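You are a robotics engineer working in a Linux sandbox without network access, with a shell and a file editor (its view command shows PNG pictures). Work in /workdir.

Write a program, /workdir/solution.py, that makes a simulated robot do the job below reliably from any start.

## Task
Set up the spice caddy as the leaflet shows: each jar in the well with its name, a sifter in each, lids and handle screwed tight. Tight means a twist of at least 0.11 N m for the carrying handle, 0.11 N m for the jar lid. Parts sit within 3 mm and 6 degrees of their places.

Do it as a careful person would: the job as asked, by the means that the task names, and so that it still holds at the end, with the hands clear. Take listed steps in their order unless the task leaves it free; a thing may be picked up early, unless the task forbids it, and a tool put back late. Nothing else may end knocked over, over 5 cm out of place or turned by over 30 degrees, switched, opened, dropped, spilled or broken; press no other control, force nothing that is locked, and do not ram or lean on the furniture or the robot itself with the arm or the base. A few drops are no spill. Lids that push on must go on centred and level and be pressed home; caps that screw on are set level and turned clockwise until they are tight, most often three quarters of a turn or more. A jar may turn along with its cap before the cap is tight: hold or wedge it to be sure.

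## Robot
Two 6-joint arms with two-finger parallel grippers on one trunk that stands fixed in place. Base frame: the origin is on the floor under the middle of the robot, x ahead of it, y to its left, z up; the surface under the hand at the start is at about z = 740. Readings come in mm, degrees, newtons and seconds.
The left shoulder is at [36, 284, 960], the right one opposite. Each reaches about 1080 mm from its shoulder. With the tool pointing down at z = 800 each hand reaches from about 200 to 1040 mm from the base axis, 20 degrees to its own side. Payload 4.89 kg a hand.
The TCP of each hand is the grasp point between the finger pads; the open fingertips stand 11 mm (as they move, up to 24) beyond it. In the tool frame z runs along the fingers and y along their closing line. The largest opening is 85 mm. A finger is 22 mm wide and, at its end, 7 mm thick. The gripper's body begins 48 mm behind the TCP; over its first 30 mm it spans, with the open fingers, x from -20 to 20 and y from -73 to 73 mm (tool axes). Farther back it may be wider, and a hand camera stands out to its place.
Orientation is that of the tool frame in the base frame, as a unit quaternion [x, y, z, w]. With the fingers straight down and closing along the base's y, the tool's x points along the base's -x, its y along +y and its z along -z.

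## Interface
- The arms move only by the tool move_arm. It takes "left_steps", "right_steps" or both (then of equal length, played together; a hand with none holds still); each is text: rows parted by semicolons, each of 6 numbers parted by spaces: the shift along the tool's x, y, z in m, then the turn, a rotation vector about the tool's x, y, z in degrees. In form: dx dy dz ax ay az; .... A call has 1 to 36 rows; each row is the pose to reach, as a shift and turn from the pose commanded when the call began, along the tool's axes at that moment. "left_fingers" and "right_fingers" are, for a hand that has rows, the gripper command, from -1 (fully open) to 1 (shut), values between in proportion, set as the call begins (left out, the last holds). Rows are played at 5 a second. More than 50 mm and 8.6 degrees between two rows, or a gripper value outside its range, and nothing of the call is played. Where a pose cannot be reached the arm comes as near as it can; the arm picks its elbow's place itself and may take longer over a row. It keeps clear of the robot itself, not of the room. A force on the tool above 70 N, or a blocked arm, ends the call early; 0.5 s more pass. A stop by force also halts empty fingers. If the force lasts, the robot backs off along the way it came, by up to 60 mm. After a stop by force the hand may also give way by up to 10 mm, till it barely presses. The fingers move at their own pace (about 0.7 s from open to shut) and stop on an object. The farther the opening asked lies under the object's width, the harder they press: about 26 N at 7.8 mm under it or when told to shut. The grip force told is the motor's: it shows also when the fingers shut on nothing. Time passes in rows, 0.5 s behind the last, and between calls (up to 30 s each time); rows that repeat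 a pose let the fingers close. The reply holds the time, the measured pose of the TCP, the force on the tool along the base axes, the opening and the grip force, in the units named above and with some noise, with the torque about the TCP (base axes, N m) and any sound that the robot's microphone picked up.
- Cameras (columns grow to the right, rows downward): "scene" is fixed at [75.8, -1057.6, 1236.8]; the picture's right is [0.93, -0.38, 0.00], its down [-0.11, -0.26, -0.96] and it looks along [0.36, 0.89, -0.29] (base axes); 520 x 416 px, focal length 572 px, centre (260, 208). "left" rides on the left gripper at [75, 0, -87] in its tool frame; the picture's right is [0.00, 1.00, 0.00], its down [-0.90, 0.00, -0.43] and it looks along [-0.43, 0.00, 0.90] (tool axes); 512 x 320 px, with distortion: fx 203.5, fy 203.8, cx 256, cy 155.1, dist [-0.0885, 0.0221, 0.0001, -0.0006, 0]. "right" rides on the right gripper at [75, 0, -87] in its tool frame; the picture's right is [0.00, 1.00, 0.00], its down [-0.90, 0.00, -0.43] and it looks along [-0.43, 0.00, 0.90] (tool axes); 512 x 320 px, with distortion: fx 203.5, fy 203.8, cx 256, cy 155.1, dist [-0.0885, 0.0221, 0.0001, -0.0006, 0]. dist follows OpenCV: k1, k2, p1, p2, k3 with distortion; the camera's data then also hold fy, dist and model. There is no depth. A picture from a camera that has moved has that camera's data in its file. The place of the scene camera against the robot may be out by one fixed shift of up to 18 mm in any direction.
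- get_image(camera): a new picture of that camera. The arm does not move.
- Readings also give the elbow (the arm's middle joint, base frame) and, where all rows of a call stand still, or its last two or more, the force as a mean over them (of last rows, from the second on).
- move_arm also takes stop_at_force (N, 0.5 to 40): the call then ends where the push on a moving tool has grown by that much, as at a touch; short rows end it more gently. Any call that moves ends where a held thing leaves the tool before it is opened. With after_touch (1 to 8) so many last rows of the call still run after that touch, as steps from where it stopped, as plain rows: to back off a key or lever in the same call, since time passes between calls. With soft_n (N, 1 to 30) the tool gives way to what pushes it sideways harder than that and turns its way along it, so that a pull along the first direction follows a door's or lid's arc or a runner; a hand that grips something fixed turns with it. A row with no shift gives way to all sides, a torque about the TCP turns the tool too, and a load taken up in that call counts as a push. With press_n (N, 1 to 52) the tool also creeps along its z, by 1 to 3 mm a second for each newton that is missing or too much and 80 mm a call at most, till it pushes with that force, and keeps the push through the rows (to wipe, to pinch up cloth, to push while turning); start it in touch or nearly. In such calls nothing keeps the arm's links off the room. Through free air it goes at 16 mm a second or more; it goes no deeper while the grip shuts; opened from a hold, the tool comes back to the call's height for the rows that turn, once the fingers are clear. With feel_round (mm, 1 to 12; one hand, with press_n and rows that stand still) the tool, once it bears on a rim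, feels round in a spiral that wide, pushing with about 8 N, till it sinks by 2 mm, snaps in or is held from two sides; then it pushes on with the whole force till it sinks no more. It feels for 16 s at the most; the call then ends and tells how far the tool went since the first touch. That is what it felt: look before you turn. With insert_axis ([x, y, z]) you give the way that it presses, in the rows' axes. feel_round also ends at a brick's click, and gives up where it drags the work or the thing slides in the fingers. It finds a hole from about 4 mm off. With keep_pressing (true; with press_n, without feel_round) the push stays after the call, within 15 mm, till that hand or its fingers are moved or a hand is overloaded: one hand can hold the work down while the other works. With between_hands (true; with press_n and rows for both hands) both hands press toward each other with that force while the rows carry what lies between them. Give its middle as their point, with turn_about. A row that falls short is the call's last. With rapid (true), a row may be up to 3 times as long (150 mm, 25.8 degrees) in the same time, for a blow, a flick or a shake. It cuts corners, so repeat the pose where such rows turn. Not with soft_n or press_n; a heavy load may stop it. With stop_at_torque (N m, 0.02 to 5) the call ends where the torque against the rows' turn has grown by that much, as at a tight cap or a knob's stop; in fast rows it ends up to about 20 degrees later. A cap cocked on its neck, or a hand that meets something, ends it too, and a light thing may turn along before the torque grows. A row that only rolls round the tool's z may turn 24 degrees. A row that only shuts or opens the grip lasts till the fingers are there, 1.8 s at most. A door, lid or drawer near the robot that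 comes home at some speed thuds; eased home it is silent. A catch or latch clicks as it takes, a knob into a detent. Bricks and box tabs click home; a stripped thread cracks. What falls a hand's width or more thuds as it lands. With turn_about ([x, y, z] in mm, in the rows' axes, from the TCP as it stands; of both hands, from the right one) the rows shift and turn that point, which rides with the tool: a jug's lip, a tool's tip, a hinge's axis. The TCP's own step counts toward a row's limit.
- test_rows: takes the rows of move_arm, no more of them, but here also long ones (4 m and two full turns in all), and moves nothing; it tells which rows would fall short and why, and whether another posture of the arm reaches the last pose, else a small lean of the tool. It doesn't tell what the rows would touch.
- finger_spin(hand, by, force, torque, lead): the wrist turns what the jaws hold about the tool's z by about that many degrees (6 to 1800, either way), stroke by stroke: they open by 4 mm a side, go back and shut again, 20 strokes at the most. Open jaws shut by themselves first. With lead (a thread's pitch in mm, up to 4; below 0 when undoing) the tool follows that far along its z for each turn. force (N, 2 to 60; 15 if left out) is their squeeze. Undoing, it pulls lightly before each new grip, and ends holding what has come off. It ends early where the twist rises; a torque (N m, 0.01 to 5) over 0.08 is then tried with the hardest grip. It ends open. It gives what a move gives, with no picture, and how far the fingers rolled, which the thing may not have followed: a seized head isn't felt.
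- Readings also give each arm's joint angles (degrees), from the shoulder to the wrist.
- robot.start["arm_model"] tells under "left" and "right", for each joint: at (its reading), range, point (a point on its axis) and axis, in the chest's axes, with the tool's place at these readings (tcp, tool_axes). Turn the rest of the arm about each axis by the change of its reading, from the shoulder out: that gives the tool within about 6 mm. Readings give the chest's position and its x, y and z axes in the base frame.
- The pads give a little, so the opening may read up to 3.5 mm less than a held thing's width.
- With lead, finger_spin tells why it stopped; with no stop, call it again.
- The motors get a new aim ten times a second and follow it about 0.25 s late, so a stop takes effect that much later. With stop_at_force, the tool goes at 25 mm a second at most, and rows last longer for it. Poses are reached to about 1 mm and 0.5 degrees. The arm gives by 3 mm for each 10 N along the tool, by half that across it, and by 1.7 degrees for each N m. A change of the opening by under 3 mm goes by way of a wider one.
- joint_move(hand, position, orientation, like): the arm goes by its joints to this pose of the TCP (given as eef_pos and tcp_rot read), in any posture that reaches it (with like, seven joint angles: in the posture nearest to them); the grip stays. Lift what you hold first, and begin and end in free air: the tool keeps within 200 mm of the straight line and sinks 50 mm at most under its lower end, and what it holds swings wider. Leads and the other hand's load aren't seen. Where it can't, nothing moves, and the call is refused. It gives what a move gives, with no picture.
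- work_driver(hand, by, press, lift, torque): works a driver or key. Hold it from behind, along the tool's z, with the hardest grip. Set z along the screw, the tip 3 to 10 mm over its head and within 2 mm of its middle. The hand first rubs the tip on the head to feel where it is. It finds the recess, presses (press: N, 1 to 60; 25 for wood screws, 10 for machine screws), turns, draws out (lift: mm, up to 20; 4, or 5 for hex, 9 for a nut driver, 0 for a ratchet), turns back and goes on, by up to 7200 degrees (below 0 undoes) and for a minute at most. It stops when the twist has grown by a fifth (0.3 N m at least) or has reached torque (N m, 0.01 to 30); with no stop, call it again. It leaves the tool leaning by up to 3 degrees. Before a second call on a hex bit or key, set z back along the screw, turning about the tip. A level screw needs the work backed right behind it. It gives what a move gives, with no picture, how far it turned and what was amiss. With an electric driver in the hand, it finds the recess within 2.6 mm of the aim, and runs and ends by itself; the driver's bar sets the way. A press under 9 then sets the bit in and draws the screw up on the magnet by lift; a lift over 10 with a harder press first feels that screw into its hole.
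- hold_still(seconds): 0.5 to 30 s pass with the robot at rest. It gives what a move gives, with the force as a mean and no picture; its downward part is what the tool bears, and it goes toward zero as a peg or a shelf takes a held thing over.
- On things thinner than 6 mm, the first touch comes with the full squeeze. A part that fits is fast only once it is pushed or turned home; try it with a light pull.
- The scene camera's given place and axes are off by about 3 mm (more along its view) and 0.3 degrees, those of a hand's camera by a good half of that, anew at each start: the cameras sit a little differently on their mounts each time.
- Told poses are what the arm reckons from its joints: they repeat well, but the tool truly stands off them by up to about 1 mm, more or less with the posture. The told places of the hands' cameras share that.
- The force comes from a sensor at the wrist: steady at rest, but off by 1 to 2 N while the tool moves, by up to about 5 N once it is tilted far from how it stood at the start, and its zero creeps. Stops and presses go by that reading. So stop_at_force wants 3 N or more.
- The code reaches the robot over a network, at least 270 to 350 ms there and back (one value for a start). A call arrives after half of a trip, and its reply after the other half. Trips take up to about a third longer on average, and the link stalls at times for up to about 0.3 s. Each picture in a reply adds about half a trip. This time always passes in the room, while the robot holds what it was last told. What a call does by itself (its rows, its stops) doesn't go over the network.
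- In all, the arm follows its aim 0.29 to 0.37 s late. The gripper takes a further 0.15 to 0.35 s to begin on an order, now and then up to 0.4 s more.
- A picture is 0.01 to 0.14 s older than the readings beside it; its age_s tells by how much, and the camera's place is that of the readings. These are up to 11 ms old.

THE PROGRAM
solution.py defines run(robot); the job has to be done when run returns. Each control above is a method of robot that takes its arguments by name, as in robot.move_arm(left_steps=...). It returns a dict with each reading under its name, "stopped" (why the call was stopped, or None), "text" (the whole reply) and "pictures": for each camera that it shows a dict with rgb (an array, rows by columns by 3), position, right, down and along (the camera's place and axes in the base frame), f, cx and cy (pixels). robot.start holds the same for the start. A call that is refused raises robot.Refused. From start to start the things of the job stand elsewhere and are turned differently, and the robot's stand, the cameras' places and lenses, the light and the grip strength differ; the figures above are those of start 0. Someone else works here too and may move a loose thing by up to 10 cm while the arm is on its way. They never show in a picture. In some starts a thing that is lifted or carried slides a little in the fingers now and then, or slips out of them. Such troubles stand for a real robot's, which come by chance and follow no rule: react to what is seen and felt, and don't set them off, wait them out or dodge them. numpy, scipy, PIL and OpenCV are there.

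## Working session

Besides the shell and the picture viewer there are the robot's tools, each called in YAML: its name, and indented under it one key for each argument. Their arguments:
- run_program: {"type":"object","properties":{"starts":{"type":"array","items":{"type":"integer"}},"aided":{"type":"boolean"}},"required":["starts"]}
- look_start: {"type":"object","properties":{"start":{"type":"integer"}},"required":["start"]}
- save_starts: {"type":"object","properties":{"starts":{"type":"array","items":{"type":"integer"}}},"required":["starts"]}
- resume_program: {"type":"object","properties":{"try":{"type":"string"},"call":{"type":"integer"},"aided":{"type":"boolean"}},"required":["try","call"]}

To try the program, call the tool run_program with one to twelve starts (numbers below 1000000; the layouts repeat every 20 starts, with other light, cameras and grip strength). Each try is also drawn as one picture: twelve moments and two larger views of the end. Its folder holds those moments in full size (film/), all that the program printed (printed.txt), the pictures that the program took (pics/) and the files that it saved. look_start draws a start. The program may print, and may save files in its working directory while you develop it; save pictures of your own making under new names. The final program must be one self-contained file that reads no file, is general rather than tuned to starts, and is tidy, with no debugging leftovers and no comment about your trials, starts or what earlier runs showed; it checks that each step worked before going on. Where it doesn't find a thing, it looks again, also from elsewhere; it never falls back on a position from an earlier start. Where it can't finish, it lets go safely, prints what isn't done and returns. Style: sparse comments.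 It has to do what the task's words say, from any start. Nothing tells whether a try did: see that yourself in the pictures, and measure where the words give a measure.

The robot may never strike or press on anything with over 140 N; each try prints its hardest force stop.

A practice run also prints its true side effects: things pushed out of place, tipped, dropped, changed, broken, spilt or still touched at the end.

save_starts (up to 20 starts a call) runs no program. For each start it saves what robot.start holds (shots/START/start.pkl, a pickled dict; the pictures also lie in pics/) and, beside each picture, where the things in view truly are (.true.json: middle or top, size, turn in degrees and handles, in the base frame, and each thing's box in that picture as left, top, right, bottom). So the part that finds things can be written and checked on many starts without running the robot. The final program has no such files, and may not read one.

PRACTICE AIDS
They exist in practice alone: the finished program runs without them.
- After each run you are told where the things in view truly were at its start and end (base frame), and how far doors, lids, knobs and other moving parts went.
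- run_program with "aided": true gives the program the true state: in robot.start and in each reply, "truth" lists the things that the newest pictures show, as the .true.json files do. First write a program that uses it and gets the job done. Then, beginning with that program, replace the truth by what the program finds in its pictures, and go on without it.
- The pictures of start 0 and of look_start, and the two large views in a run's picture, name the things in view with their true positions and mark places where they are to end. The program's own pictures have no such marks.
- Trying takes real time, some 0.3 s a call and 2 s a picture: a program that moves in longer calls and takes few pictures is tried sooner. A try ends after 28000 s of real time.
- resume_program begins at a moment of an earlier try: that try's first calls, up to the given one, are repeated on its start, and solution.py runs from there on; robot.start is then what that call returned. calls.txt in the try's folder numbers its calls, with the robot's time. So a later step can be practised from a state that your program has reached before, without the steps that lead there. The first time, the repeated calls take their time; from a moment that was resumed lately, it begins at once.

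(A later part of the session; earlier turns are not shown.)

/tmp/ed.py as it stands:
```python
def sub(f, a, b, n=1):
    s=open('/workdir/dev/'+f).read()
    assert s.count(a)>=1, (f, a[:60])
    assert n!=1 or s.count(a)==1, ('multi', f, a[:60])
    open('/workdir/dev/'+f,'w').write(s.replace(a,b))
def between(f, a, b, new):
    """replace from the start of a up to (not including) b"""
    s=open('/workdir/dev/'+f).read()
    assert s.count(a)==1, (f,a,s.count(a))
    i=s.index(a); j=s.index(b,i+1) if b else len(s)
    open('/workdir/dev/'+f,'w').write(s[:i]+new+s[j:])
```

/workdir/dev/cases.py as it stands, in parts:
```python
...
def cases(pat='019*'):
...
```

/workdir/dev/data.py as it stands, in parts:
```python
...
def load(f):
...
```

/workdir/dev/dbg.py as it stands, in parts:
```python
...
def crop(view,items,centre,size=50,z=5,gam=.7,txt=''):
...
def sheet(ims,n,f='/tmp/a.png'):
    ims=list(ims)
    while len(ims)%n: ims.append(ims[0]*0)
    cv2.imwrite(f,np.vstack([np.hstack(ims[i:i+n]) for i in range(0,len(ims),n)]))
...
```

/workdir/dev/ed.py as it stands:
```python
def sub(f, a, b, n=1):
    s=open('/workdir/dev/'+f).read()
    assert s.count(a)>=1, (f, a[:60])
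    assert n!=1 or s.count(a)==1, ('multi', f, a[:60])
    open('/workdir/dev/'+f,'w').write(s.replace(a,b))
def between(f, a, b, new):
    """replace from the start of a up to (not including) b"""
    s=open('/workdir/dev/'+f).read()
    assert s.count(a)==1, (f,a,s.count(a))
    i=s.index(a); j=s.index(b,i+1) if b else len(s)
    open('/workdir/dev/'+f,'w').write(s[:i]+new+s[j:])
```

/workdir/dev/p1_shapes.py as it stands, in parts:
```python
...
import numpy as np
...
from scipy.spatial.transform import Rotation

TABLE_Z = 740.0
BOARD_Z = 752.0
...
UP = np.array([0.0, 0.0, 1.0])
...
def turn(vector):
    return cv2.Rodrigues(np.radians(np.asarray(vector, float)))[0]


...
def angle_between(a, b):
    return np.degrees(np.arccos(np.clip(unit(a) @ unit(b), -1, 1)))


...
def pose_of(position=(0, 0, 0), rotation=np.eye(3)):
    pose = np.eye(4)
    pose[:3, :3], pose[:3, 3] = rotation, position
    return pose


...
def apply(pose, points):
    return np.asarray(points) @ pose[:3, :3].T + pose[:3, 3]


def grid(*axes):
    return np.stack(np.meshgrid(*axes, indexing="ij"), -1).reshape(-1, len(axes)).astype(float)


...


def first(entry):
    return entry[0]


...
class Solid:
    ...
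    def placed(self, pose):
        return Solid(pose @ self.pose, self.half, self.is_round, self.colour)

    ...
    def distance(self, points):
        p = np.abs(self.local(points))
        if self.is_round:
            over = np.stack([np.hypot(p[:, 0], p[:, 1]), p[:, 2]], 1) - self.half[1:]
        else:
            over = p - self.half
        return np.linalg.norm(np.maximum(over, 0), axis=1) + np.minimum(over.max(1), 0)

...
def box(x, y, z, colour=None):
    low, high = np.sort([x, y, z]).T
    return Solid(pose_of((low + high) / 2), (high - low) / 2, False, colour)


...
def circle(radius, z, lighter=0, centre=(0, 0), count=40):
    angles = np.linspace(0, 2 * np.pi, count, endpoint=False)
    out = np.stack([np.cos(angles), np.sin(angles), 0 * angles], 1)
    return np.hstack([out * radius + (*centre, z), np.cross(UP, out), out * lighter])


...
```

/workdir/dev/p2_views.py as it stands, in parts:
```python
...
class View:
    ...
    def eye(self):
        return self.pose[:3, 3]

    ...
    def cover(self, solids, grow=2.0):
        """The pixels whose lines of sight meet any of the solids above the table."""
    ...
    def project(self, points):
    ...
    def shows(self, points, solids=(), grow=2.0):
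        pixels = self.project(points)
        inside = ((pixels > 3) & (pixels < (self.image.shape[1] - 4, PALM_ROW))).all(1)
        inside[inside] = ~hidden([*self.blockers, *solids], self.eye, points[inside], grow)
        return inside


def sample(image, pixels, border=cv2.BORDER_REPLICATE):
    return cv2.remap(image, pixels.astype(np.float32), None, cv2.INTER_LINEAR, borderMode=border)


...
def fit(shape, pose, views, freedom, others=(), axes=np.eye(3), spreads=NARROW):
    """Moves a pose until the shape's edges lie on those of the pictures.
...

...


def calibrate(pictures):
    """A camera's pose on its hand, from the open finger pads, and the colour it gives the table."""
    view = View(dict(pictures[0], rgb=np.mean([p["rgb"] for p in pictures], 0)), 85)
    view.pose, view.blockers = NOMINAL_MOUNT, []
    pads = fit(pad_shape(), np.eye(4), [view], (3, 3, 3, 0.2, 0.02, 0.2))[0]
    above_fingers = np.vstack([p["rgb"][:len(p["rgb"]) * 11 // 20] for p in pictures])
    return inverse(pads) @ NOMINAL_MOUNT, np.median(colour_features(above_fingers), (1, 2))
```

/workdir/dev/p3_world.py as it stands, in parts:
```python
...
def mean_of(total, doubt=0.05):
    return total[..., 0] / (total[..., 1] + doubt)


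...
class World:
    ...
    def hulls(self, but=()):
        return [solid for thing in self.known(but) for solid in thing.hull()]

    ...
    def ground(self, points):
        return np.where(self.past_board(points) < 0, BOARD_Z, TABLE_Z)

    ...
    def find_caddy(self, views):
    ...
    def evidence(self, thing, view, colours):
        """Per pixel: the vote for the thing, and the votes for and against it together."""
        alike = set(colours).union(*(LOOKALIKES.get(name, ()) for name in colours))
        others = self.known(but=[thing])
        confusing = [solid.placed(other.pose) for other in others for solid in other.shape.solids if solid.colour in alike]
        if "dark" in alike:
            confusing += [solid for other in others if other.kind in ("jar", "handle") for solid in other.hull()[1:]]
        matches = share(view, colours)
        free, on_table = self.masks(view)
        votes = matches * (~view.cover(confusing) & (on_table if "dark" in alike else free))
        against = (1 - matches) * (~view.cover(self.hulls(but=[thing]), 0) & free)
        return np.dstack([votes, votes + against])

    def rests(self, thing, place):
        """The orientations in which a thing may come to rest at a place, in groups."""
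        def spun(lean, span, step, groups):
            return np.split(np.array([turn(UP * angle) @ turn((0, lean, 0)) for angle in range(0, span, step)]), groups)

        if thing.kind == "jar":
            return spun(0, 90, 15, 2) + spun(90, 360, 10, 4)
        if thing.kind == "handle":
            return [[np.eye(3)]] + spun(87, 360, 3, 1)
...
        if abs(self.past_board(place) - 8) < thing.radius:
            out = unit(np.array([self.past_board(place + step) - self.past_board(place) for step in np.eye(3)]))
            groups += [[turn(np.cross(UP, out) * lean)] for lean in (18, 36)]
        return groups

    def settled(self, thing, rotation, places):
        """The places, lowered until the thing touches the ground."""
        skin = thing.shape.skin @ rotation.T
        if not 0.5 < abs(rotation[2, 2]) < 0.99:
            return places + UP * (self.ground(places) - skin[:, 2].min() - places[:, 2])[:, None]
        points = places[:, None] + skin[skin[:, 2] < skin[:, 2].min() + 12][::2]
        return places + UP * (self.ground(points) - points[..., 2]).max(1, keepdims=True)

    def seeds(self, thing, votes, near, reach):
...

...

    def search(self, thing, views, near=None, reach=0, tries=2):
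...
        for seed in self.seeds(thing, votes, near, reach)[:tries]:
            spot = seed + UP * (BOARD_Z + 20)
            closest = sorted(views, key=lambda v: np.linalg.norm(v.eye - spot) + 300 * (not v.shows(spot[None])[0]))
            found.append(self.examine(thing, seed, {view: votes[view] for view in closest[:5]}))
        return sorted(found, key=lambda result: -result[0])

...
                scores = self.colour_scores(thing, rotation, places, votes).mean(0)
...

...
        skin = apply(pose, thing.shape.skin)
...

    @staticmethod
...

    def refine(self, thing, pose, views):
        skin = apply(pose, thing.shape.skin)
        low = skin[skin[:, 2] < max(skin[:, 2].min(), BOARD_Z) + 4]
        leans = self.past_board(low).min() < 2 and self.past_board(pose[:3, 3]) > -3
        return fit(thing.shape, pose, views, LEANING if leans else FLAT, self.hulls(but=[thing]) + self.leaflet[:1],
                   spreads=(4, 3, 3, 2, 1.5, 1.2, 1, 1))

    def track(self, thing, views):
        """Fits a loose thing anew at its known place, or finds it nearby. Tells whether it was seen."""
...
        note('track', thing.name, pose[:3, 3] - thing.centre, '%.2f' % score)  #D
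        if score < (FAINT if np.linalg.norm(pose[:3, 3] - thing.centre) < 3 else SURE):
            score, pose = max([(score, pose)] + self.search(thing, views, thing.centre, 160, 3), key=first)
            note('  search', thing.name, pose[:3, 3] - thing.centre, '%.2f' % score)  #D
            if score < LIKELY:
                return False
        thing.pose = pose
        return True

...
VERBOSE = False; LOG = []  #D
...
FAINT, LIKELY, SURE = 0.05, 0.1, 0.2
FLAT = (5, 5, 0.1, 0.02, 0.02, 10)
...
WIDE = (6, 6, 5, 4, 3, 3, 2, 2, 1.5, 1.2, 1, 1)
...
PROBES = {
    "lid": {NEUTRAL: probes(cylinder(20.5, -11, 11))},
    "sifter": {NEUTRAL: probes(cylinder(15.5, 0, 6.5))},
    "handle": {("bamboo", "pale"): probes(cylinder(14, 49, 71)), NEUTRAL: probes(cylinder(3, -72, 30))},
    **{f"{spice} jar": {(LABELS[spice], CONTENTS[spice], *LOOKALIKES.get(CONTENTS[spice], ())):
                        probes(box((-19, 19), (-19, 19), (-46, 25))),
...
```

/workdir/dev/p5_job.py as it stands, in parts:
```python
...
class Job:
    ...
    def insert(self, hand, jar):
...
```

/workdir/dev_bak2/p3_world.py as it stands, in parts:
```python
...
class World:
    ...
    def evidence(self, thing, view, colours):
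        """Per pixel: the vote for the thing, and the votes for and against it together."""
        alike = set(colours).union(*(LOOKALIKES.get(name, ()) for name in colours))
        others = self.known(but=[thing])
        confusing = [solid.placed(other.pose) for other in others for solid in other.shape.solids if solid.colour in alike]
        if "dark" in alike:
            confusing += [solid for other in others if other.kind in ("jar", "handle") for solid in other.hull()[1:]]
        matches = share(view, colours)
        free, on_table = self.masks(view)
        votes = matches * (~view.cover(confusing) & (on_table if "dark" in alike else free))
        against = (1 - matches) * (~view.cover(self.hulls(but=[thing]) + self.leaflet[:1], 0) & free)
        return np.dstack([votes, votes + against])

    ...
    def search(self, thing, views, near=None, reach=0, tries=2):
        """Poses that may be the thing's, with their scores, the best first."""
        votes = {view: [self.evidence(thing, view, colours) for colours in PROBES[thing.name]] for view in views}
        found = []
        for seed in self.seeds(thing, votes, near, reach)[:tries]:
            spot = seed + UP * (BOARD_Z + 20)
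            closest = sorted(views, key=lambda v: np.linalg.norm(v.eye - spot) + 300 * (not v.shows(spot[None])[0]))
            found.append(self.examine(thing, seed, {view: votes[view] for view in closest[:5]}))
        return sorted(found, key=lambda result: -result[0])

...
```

```bash
cd /workdir/dev; cp -r /workdir/dev /workdir/dev_bak2; cat > /tmp/e.py <<'E'
import sys; sys.path.insert(0,"/workdir/dev")
from ed import *
sub('p3_world.py','(~view.cover(self.hulls(but=[thing]) + self.leaflet[:1], 0) & free)','(~view.cover(self.hulls(but=[thing]), 0) & free)')
sub('p2_views.py','def calibrate(pictures):','''def hollowness(pose, view):
    """How much darker a lid's upper end is just inside its rim than on it, along a quarter of the way round."""
    light = np.log(view.image.mean(2) + 10)
    rim, inside = (sample(light, view.project(apply(pose, [circle(radius, 12, count=96)[:, :3] for radius in radii]))).mean(0)
                   for radii in ((19.7, 20.2, 20.7), (15.5, 16.5, 17.5)))
    return np.sort((rim - inside).reshape(12, -1).mean(1))[-3]


def calibrate(pictures):''')
sub('p3_world.py','''        groups = [[np.eye(3)]]
        if abs''','''        groups = [[np.eye(3)]] + spun(90, 180 if thing.kind == "lid" else 360, 15, 1)
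        if abs''')
between('p3_world.py','    def search(self, thing, views','    def refine(self','''    def votes(self, thing, views):
        return {view: [self.evidence(thing, view, colours) for colours in PROBES[thing.name]] for view in views}

    def search(self, thing, views, near=None, reach=0, tries=2):
        """Poses on the table that may be the thing's, with their scores, the best first."""
        votes, found = self.votes(thing, views), []
        for seed in self.seeds(thing, votes, near, reach)[:tries]:
            spot = seed + UP * (BOARD_Z + 20)
            closest = sorted(views, key=lambda v: np.linalg.norm(v.eye - spot) + 300 * (not v.shows(spot[None])[0]))
            found.append(self.examine(thing, seed, {view: votes[view] for view in closest[:5]}))
        return sorted(found, key=lambda result: -result[0])

    def search_aloft(self, thing, views, near):
        """The score and pose of a thing that may lean on others or lie on them, at any angle."""
        votes, others = self.votes(thing, views), self.hulls(but=[thing])
        steps = np.arange(-140, 141, 5.0)
        space = grid(near[0] + steps, near[1] + steps, np.arange(TABLE_Z + 5, TABLE_Z + 200, 5))
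        density = mean_of(sum(sample(layers[0], view.project(space.reshape(len(steps), -1, 3)), cv2.BORDER_CONSTANT)
                              for view, layers in votes.items()), 0.6) ** 3
        peak = space[gaussian_filter(density.reshape(len(steps), len(steps), -1), thing.radius / 10, mode="constant").argmax()]
        mark, options = next(iter(PROBES[thing.name].values())).mean(0), []
        for rotation in orientations(*{"jar": (25, 30), "handle": (9, 90)}.get(thing.kind, (20, 90))):
            place = peak - rotation @ mark
            for step in (3,) if thing.kind == "handle" else (8, 3):
                places = place + step * grid(*[(-1, 0, 1)] * 3)
                scores = self.colour_scores(thing, rotation, places, votes).mean(0)
                place = places[scores.argmax()]
            if self.has_room(thing, pose_of(place, rotation), 12):
                options.append((scores.max(), pose_of(place, rotation)))
        fits = [fit(thing.shape, pose, views, (6, 6, 6, 12, 12, 12), others, spreads=WIDE)[0]
                for _, pose in sorted(options, key=first)[-25:]]
        return max((self.judge(thing, pose, votes) for pose in fits), key=first, default=(0.0, None))

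    def has_room(self, thing, pose, overlap):
        """Whether a thing could lie so without reaching into the ground or into something else."""
        skin = apply(pose, thing.shape.skin)
        solids = self.hulls(but=[thing, self.caddy]) + self.leaflet + [CADDY_FLOOR.placed(self.caddy.pose)]
        return (skin[:, 2] - self.ground(skin)).min() > -overlap - 6 and all(
            solid.distance(np.vstack([skin, pose[:3, 3]])).min() > -overlap for solid in solids)

    @staticmethod
    def colour_scores(thing, rotation, places, votes):
        probes = list(PROBES[thing.name].values())[:1 if thing.kind == "handle" and rotation[2, 2] > 0.9 else 2]
        return np.array([mean_of(sum(sample(layers[i], view.project(places[:, None] + points @ rotation.T),
                                            cv2.BORDER_CONSTANT).mean(1) for view, layers in votes.items()), 0.1)
                         for i, points in enumerate(probes)])

    def judge(self, thing, pose, votes):
        """Refines a pose and scores it by its colours and edges."""
        pose, agree, count = self.refine(thing, pose, list(votes))
        main, *partial = self.colour_scores(thing, pose[:3, :3], pose[None, :3, 3], votes)[:, 0]
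        colour = main * np.prod([0.3 + 0.7 * np.tanh(6 * part) for part in partial])
        if VERBOSE: print('    ', thing.name, pose[:3, 3], pose[:3, 2], '%.2f %.2f' % (colour, agree), count)  #D
        return colour * (agree - 0.17) * count / (count + 10) * self.has_room(thing, pose, 8), pose

    def examine(self, thing, seed, votes):
        """The score and pose of the best way for a thing to rest near a place."""
        def best_place(rotation, middle, step):
            places = self.settled(thing, rotation, middle + step * grid(range(-2, 3), range(-2, 3), [0]))
            scores = self.colour_scores(thing, rotation, places, votes).mean(0)
            return scores.max(), rotation, places[scores.argmax()]

        options, mark = [], next(iter(PROBES[thing.name].values())).mean(0)
        for group in self.rests(thing, seed):
            rough = sorted((best_place(r, seed - r @ mark, thing.radius / 3.5) for r in group), key=first)
            options.append(max((best_place(r, best_place(r, place, 4)[2], 1.5) for _, r, place in rough[-3:]), key=first))
        options = sorted(options, key=first)[-3:]
        return max((self.judge(thing, pose_of(place, rotation), votes) for score, rotation, place in options
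                    if score > options[-1][0] - 0.15), key=first)

''')
sub('p3_world.py','''        votes = {view: [self.evidence(thing, view, colours) for colours in PROBES[thing.name]] for view in views}
        score, pose = self.judge(thing, thing.pose, votes)''','''        score, pose = self.judge(thing, thing.pose, self.votes(thing, views))''')
sub('p3_world.py','FAINT, LIKELY, SURE =','CADDY_FLOOR = box((-162, 162), (-40, 40), (-70, -24))\nFAINT, LIKELY, SURE =')
sub('p1_shapes.py','from scipy.spatial','from scipy.ndimage import gaussian_filter\nfrom scipy.spatial')
sub('p1_shapes.py','def first(entry):','''def orientations(step, spin_step):
    """Rotations that point z everywhere, each spun about it through a quarter turn."""
    return [turn(UP * angle) @ turn((0, tilt, 0)) @ turn(UP * spin) for tilt in np.linspace(0, 180, 180 // step + 1)
            for angle in np.linspace(0, 360, int(360 / step * np.sin(np.radians(tilt))) + 1, endpoint=False)
            for spin in range(0, 90, spin_step)]


def first(entry):''')
E
python3 /tmp/e.py; cat > ev2.py <<'E'
from dbg import *
import time
sel=[a for a in sys.argv[1:] if a[0].isdigit()];p3_world.VERBOSE='v' in sys.argv
ims=[]
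for n,w,p,V,t in pickle.load(open('/tmp/cases.pkl','rb')):
    if sel and n not in sel: continue
    c=np.array(t['centre']);V=V[-3:]
    w.find_caddy(V) if np.linalg.norm((c-w.caddy.centre)[:2])<150 and 'c' in sys.argv else 0
    t0=time.time();a=(w.search(p,V,c+[20,10,0],160,3) or [(0,None)])[0];t1=time.time();b=w.search_aloft(p,V,c+[20,10,0])
    f=lambda r:'%.2f e%3.0f t%3.0f'%(r[0],np.linalg.norm(r[1][:3,3]-c),angle_between(r[1][:3,2],UP)) if r[1] is not None else '-'
    print(n,p.name,'z%d t%d'%(c[2],t['tilt']),'|',f(a),'|',f(b),'%.0fs'%(time.time()-t1),flush=True)
    if sel: ims+=[crop(v,[(p.shape,b[1])] if b[1] is not None else [],c,50,3,txt=n) for v in V]
if ims: sheet(ims,6)
E
time python3 ev2.py
```

```text
0.0 handle z863 t0 | 0.00 e 39 t  0 | 0.39 e  1 t  0 5s
0.1 paprika jar z812 t0 | 0.00 e 39 t 90 | 0.43 e  1 t  1 7s
0.2 pepper jar z812 t0 | 0.00 e 12 t  0 | 0.38 e  2 t  0 6s
0.3 chives jar z824 t11 | 0.00 e 22 t  0 | 0.00 e 45 t 85 1s
1.0 sifter z747 t0 | 0.55 e  2 t  0 | 0.54 e  2 t  4 3s
1.1 sifter z759 t0 | 0.59 e  1 t  0 | 0.57 e  1 t  6 3s
1.2 lid z764 t0 | 0.40 e  2 t  0 | 0.41 e  2 t180 3s
1.3 lid z764 t0 | 0.40 e  2 t  0 | 0.28 e  5 t 18 3s
1.4 lid z865 t0 | -0.00 e133 t  0 | 0.00 e110 t 54 1s
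1.5 lid z873 t26 | -0.00 e110 t  0 | 0.33 e  1 t155 3s
12.0 sifter z747 t180 | 0.60 e  1 t  0 | 0.60 e  4 t 16 3s
12.1 lid z752 t180 | 0.46 e  1 t  0 | 0.26 e  2 t109 3s
12.2 lid z764 t0 | 0.46 e  1 t  0 | 0.21 e  4 t101 3s
12.3 lid z862 t3 | 0.00 e109 t  0 | 0.16 e  4 t 54 3s
12.4 lid z788 t0 | 0.00 e 26 t  0 | 0.38 e  1 t  1 3s
14.0 sifter z747 t0 | 0.56 e  2 t  0 | 0.56 e  2 t  2 3s
14.1 sifter z768 t3 | 0.00 e 39 t 90 | -0.00 e 10 t180 0s
14.2 lid z752 t0 | 0.38 e  3 t  0 | 0.17 e  5 t120 3s
14.3 lid z797 t33 | 0.02 e 66 t 90 | 0.31 e  8 t 32 1s
14.4 lid z764 t0 | 0.41 e  2 t  0 | 0.41 e  3 t180 3s
14.5 lid z752 t180 | 0.22 e  5 t  2 | 0.24 e  4 t100 3s
15.0 paprika jar z774 t90 | 0.15 e  1 t 90 | 0.16 e  1 t 90 6s
15.1 pepper jar z804 t6 | 0.00 e 43 t 90 | 0.19 e 11 t 97 5s
15.2 chives jar z811 t4 | 0.00 e 41 t 90 | 0.11 e  8 t 93 6s
15.3 garlic jar z807 t6 | - | 0.00 e 55 t161 6s
16.0 sifter z747 t0 | 0.47 e  0 t  0 | 0.48 e  2 t 18 3s
16.1 sifter z747 t0 | 0.59 e  1 t  0 | 0.60 e  2 t 11 3s
16.2 lid z861 t120 | -0.00 e102 t  0 | 0.49 e  1 t118 3s
16.3 lid z864 t95 | -0.00 e 99 t 18 | 0.28 e 47 t104 2s
16.4 lid z762 t90 | - | 0.00 e192 t 86 3s
17.0 sifter z759 t0 | 0.62 e  1 t  0 | 0.63 e  2 t 16 2s
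17.1 lid z752 t180 | 0.15 e  1 t  0 | 0.11 e  3 t 72 2s
17.2 lid z752 t180 | 0.21 e  0 t  0 | 0.24 e  2 t175 2s
17.3 lid z752 t180 | 0.22 e  0 t  0 | 0.19 e 10 t 96 2s
17.4 lid z752 t180 | 0.20 e  1 t  0 | 0.12 e  7 t 82 2s
2.0 sifter z759 t180 | 0.48 e  3 t  0 | 0.52 e  5 t  1 2s
2.1 sifter z766 t40 | 0.33 e  7 t  0 | 0.40 e  2 t 38 2s
2.2 lid z752 t180 | 0.45 e  2 t  0 | 0.26 e  4 t105 2s
2.3 lid z763 t144 | 0.28 e 12 t  0 | 0.44 e  2 t140 2s
2.4 lid z752 t180 | 0.35 e  2 t  0 | 0.40 e 10 t 10 2s
3.0 paprika jar z812 t1 | 0.00 e 38 t 90 | - 0s
3.1 pepper jar z802 t3 | 0.00 e 12 t  0 | 0.38 e  1 t  3 3s
3.2 chives jar z822 t12 | 0.00 e 49 t 90 | 0.13 e 33 t101 4s
3.3 garlic jar z806 t3 | - | -0.00 e 79 t 85 3s
4.0 handle z778 t109 | 0.00 e 24 t 89 | 0.38 e  1 t109 5s
4.1 paprika jar z831 t17 | 0.00 e 57 t 90 | 0.06 e 52 t 95 1s
4.2 pepper jar z807 t3 | -0.00 e 46 t 89 | 0.42 e  2 t  2 6s
4.3 chives jar z837 t3 | 0.00 e 67 t 90 | 0.06 e 53 t106 1s
4.4 garlic jar z815 t76 | -0.00 e 76 t  0 | -0.00 e130 t 84 6s
7.0 paprika jar z774 t90 | 0.14 e  0 t 90 | 0.06 e 15 t 90 6s
7.1 pepper jar z781 t120 | 0.05 e 21 t 90 | 0.23 e  1 t121 6s
7.2 chives jar z824 t17 | 0.00 e 23 t  0 | - 1s
8.0 sifter z747 t0 | 0.43 e  5 t 18 | 0.46 e  3 t  4 3s
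real	3m14.963s
user	3m12.360s
sys	0m2.998s
```

```bash
cd /workdir/dev; python3 ev2.py 0.3 15.1 15.3 3.0 4.1 4.3 7.2 1.4 && echo ok
```

```text
0.3 chives jar z824 t11 | 0.00 e 22 t  0 | 0.00 e 45 t 85 1s
1.4 lid z865 t0 | -0.00 e133 t  0 | 0.00 e110 t 54 1s
15.1 pepper jar z804 t6 | 0.00 e 43 t 90 | 0.19 e 11 t 97 4s
15.3 garlic jar z807 t6 | - | 0.00 e 55 t161 5s
3.0 paprika jar z812 t1 | 0.00 e 38 t 90 | - 0s
4.1 paprika jar z831 t17 | 0.00 e 57 t 90 | 0.06 e 52 t 95 1s
4.3 chives jar z837 t3 | 0.00 e 67 t 90 | 0.06 e 53 t106 1s
7.2 chives jar z824 t17 | 0.00 e 23 t  0 | - 0s
ok
```

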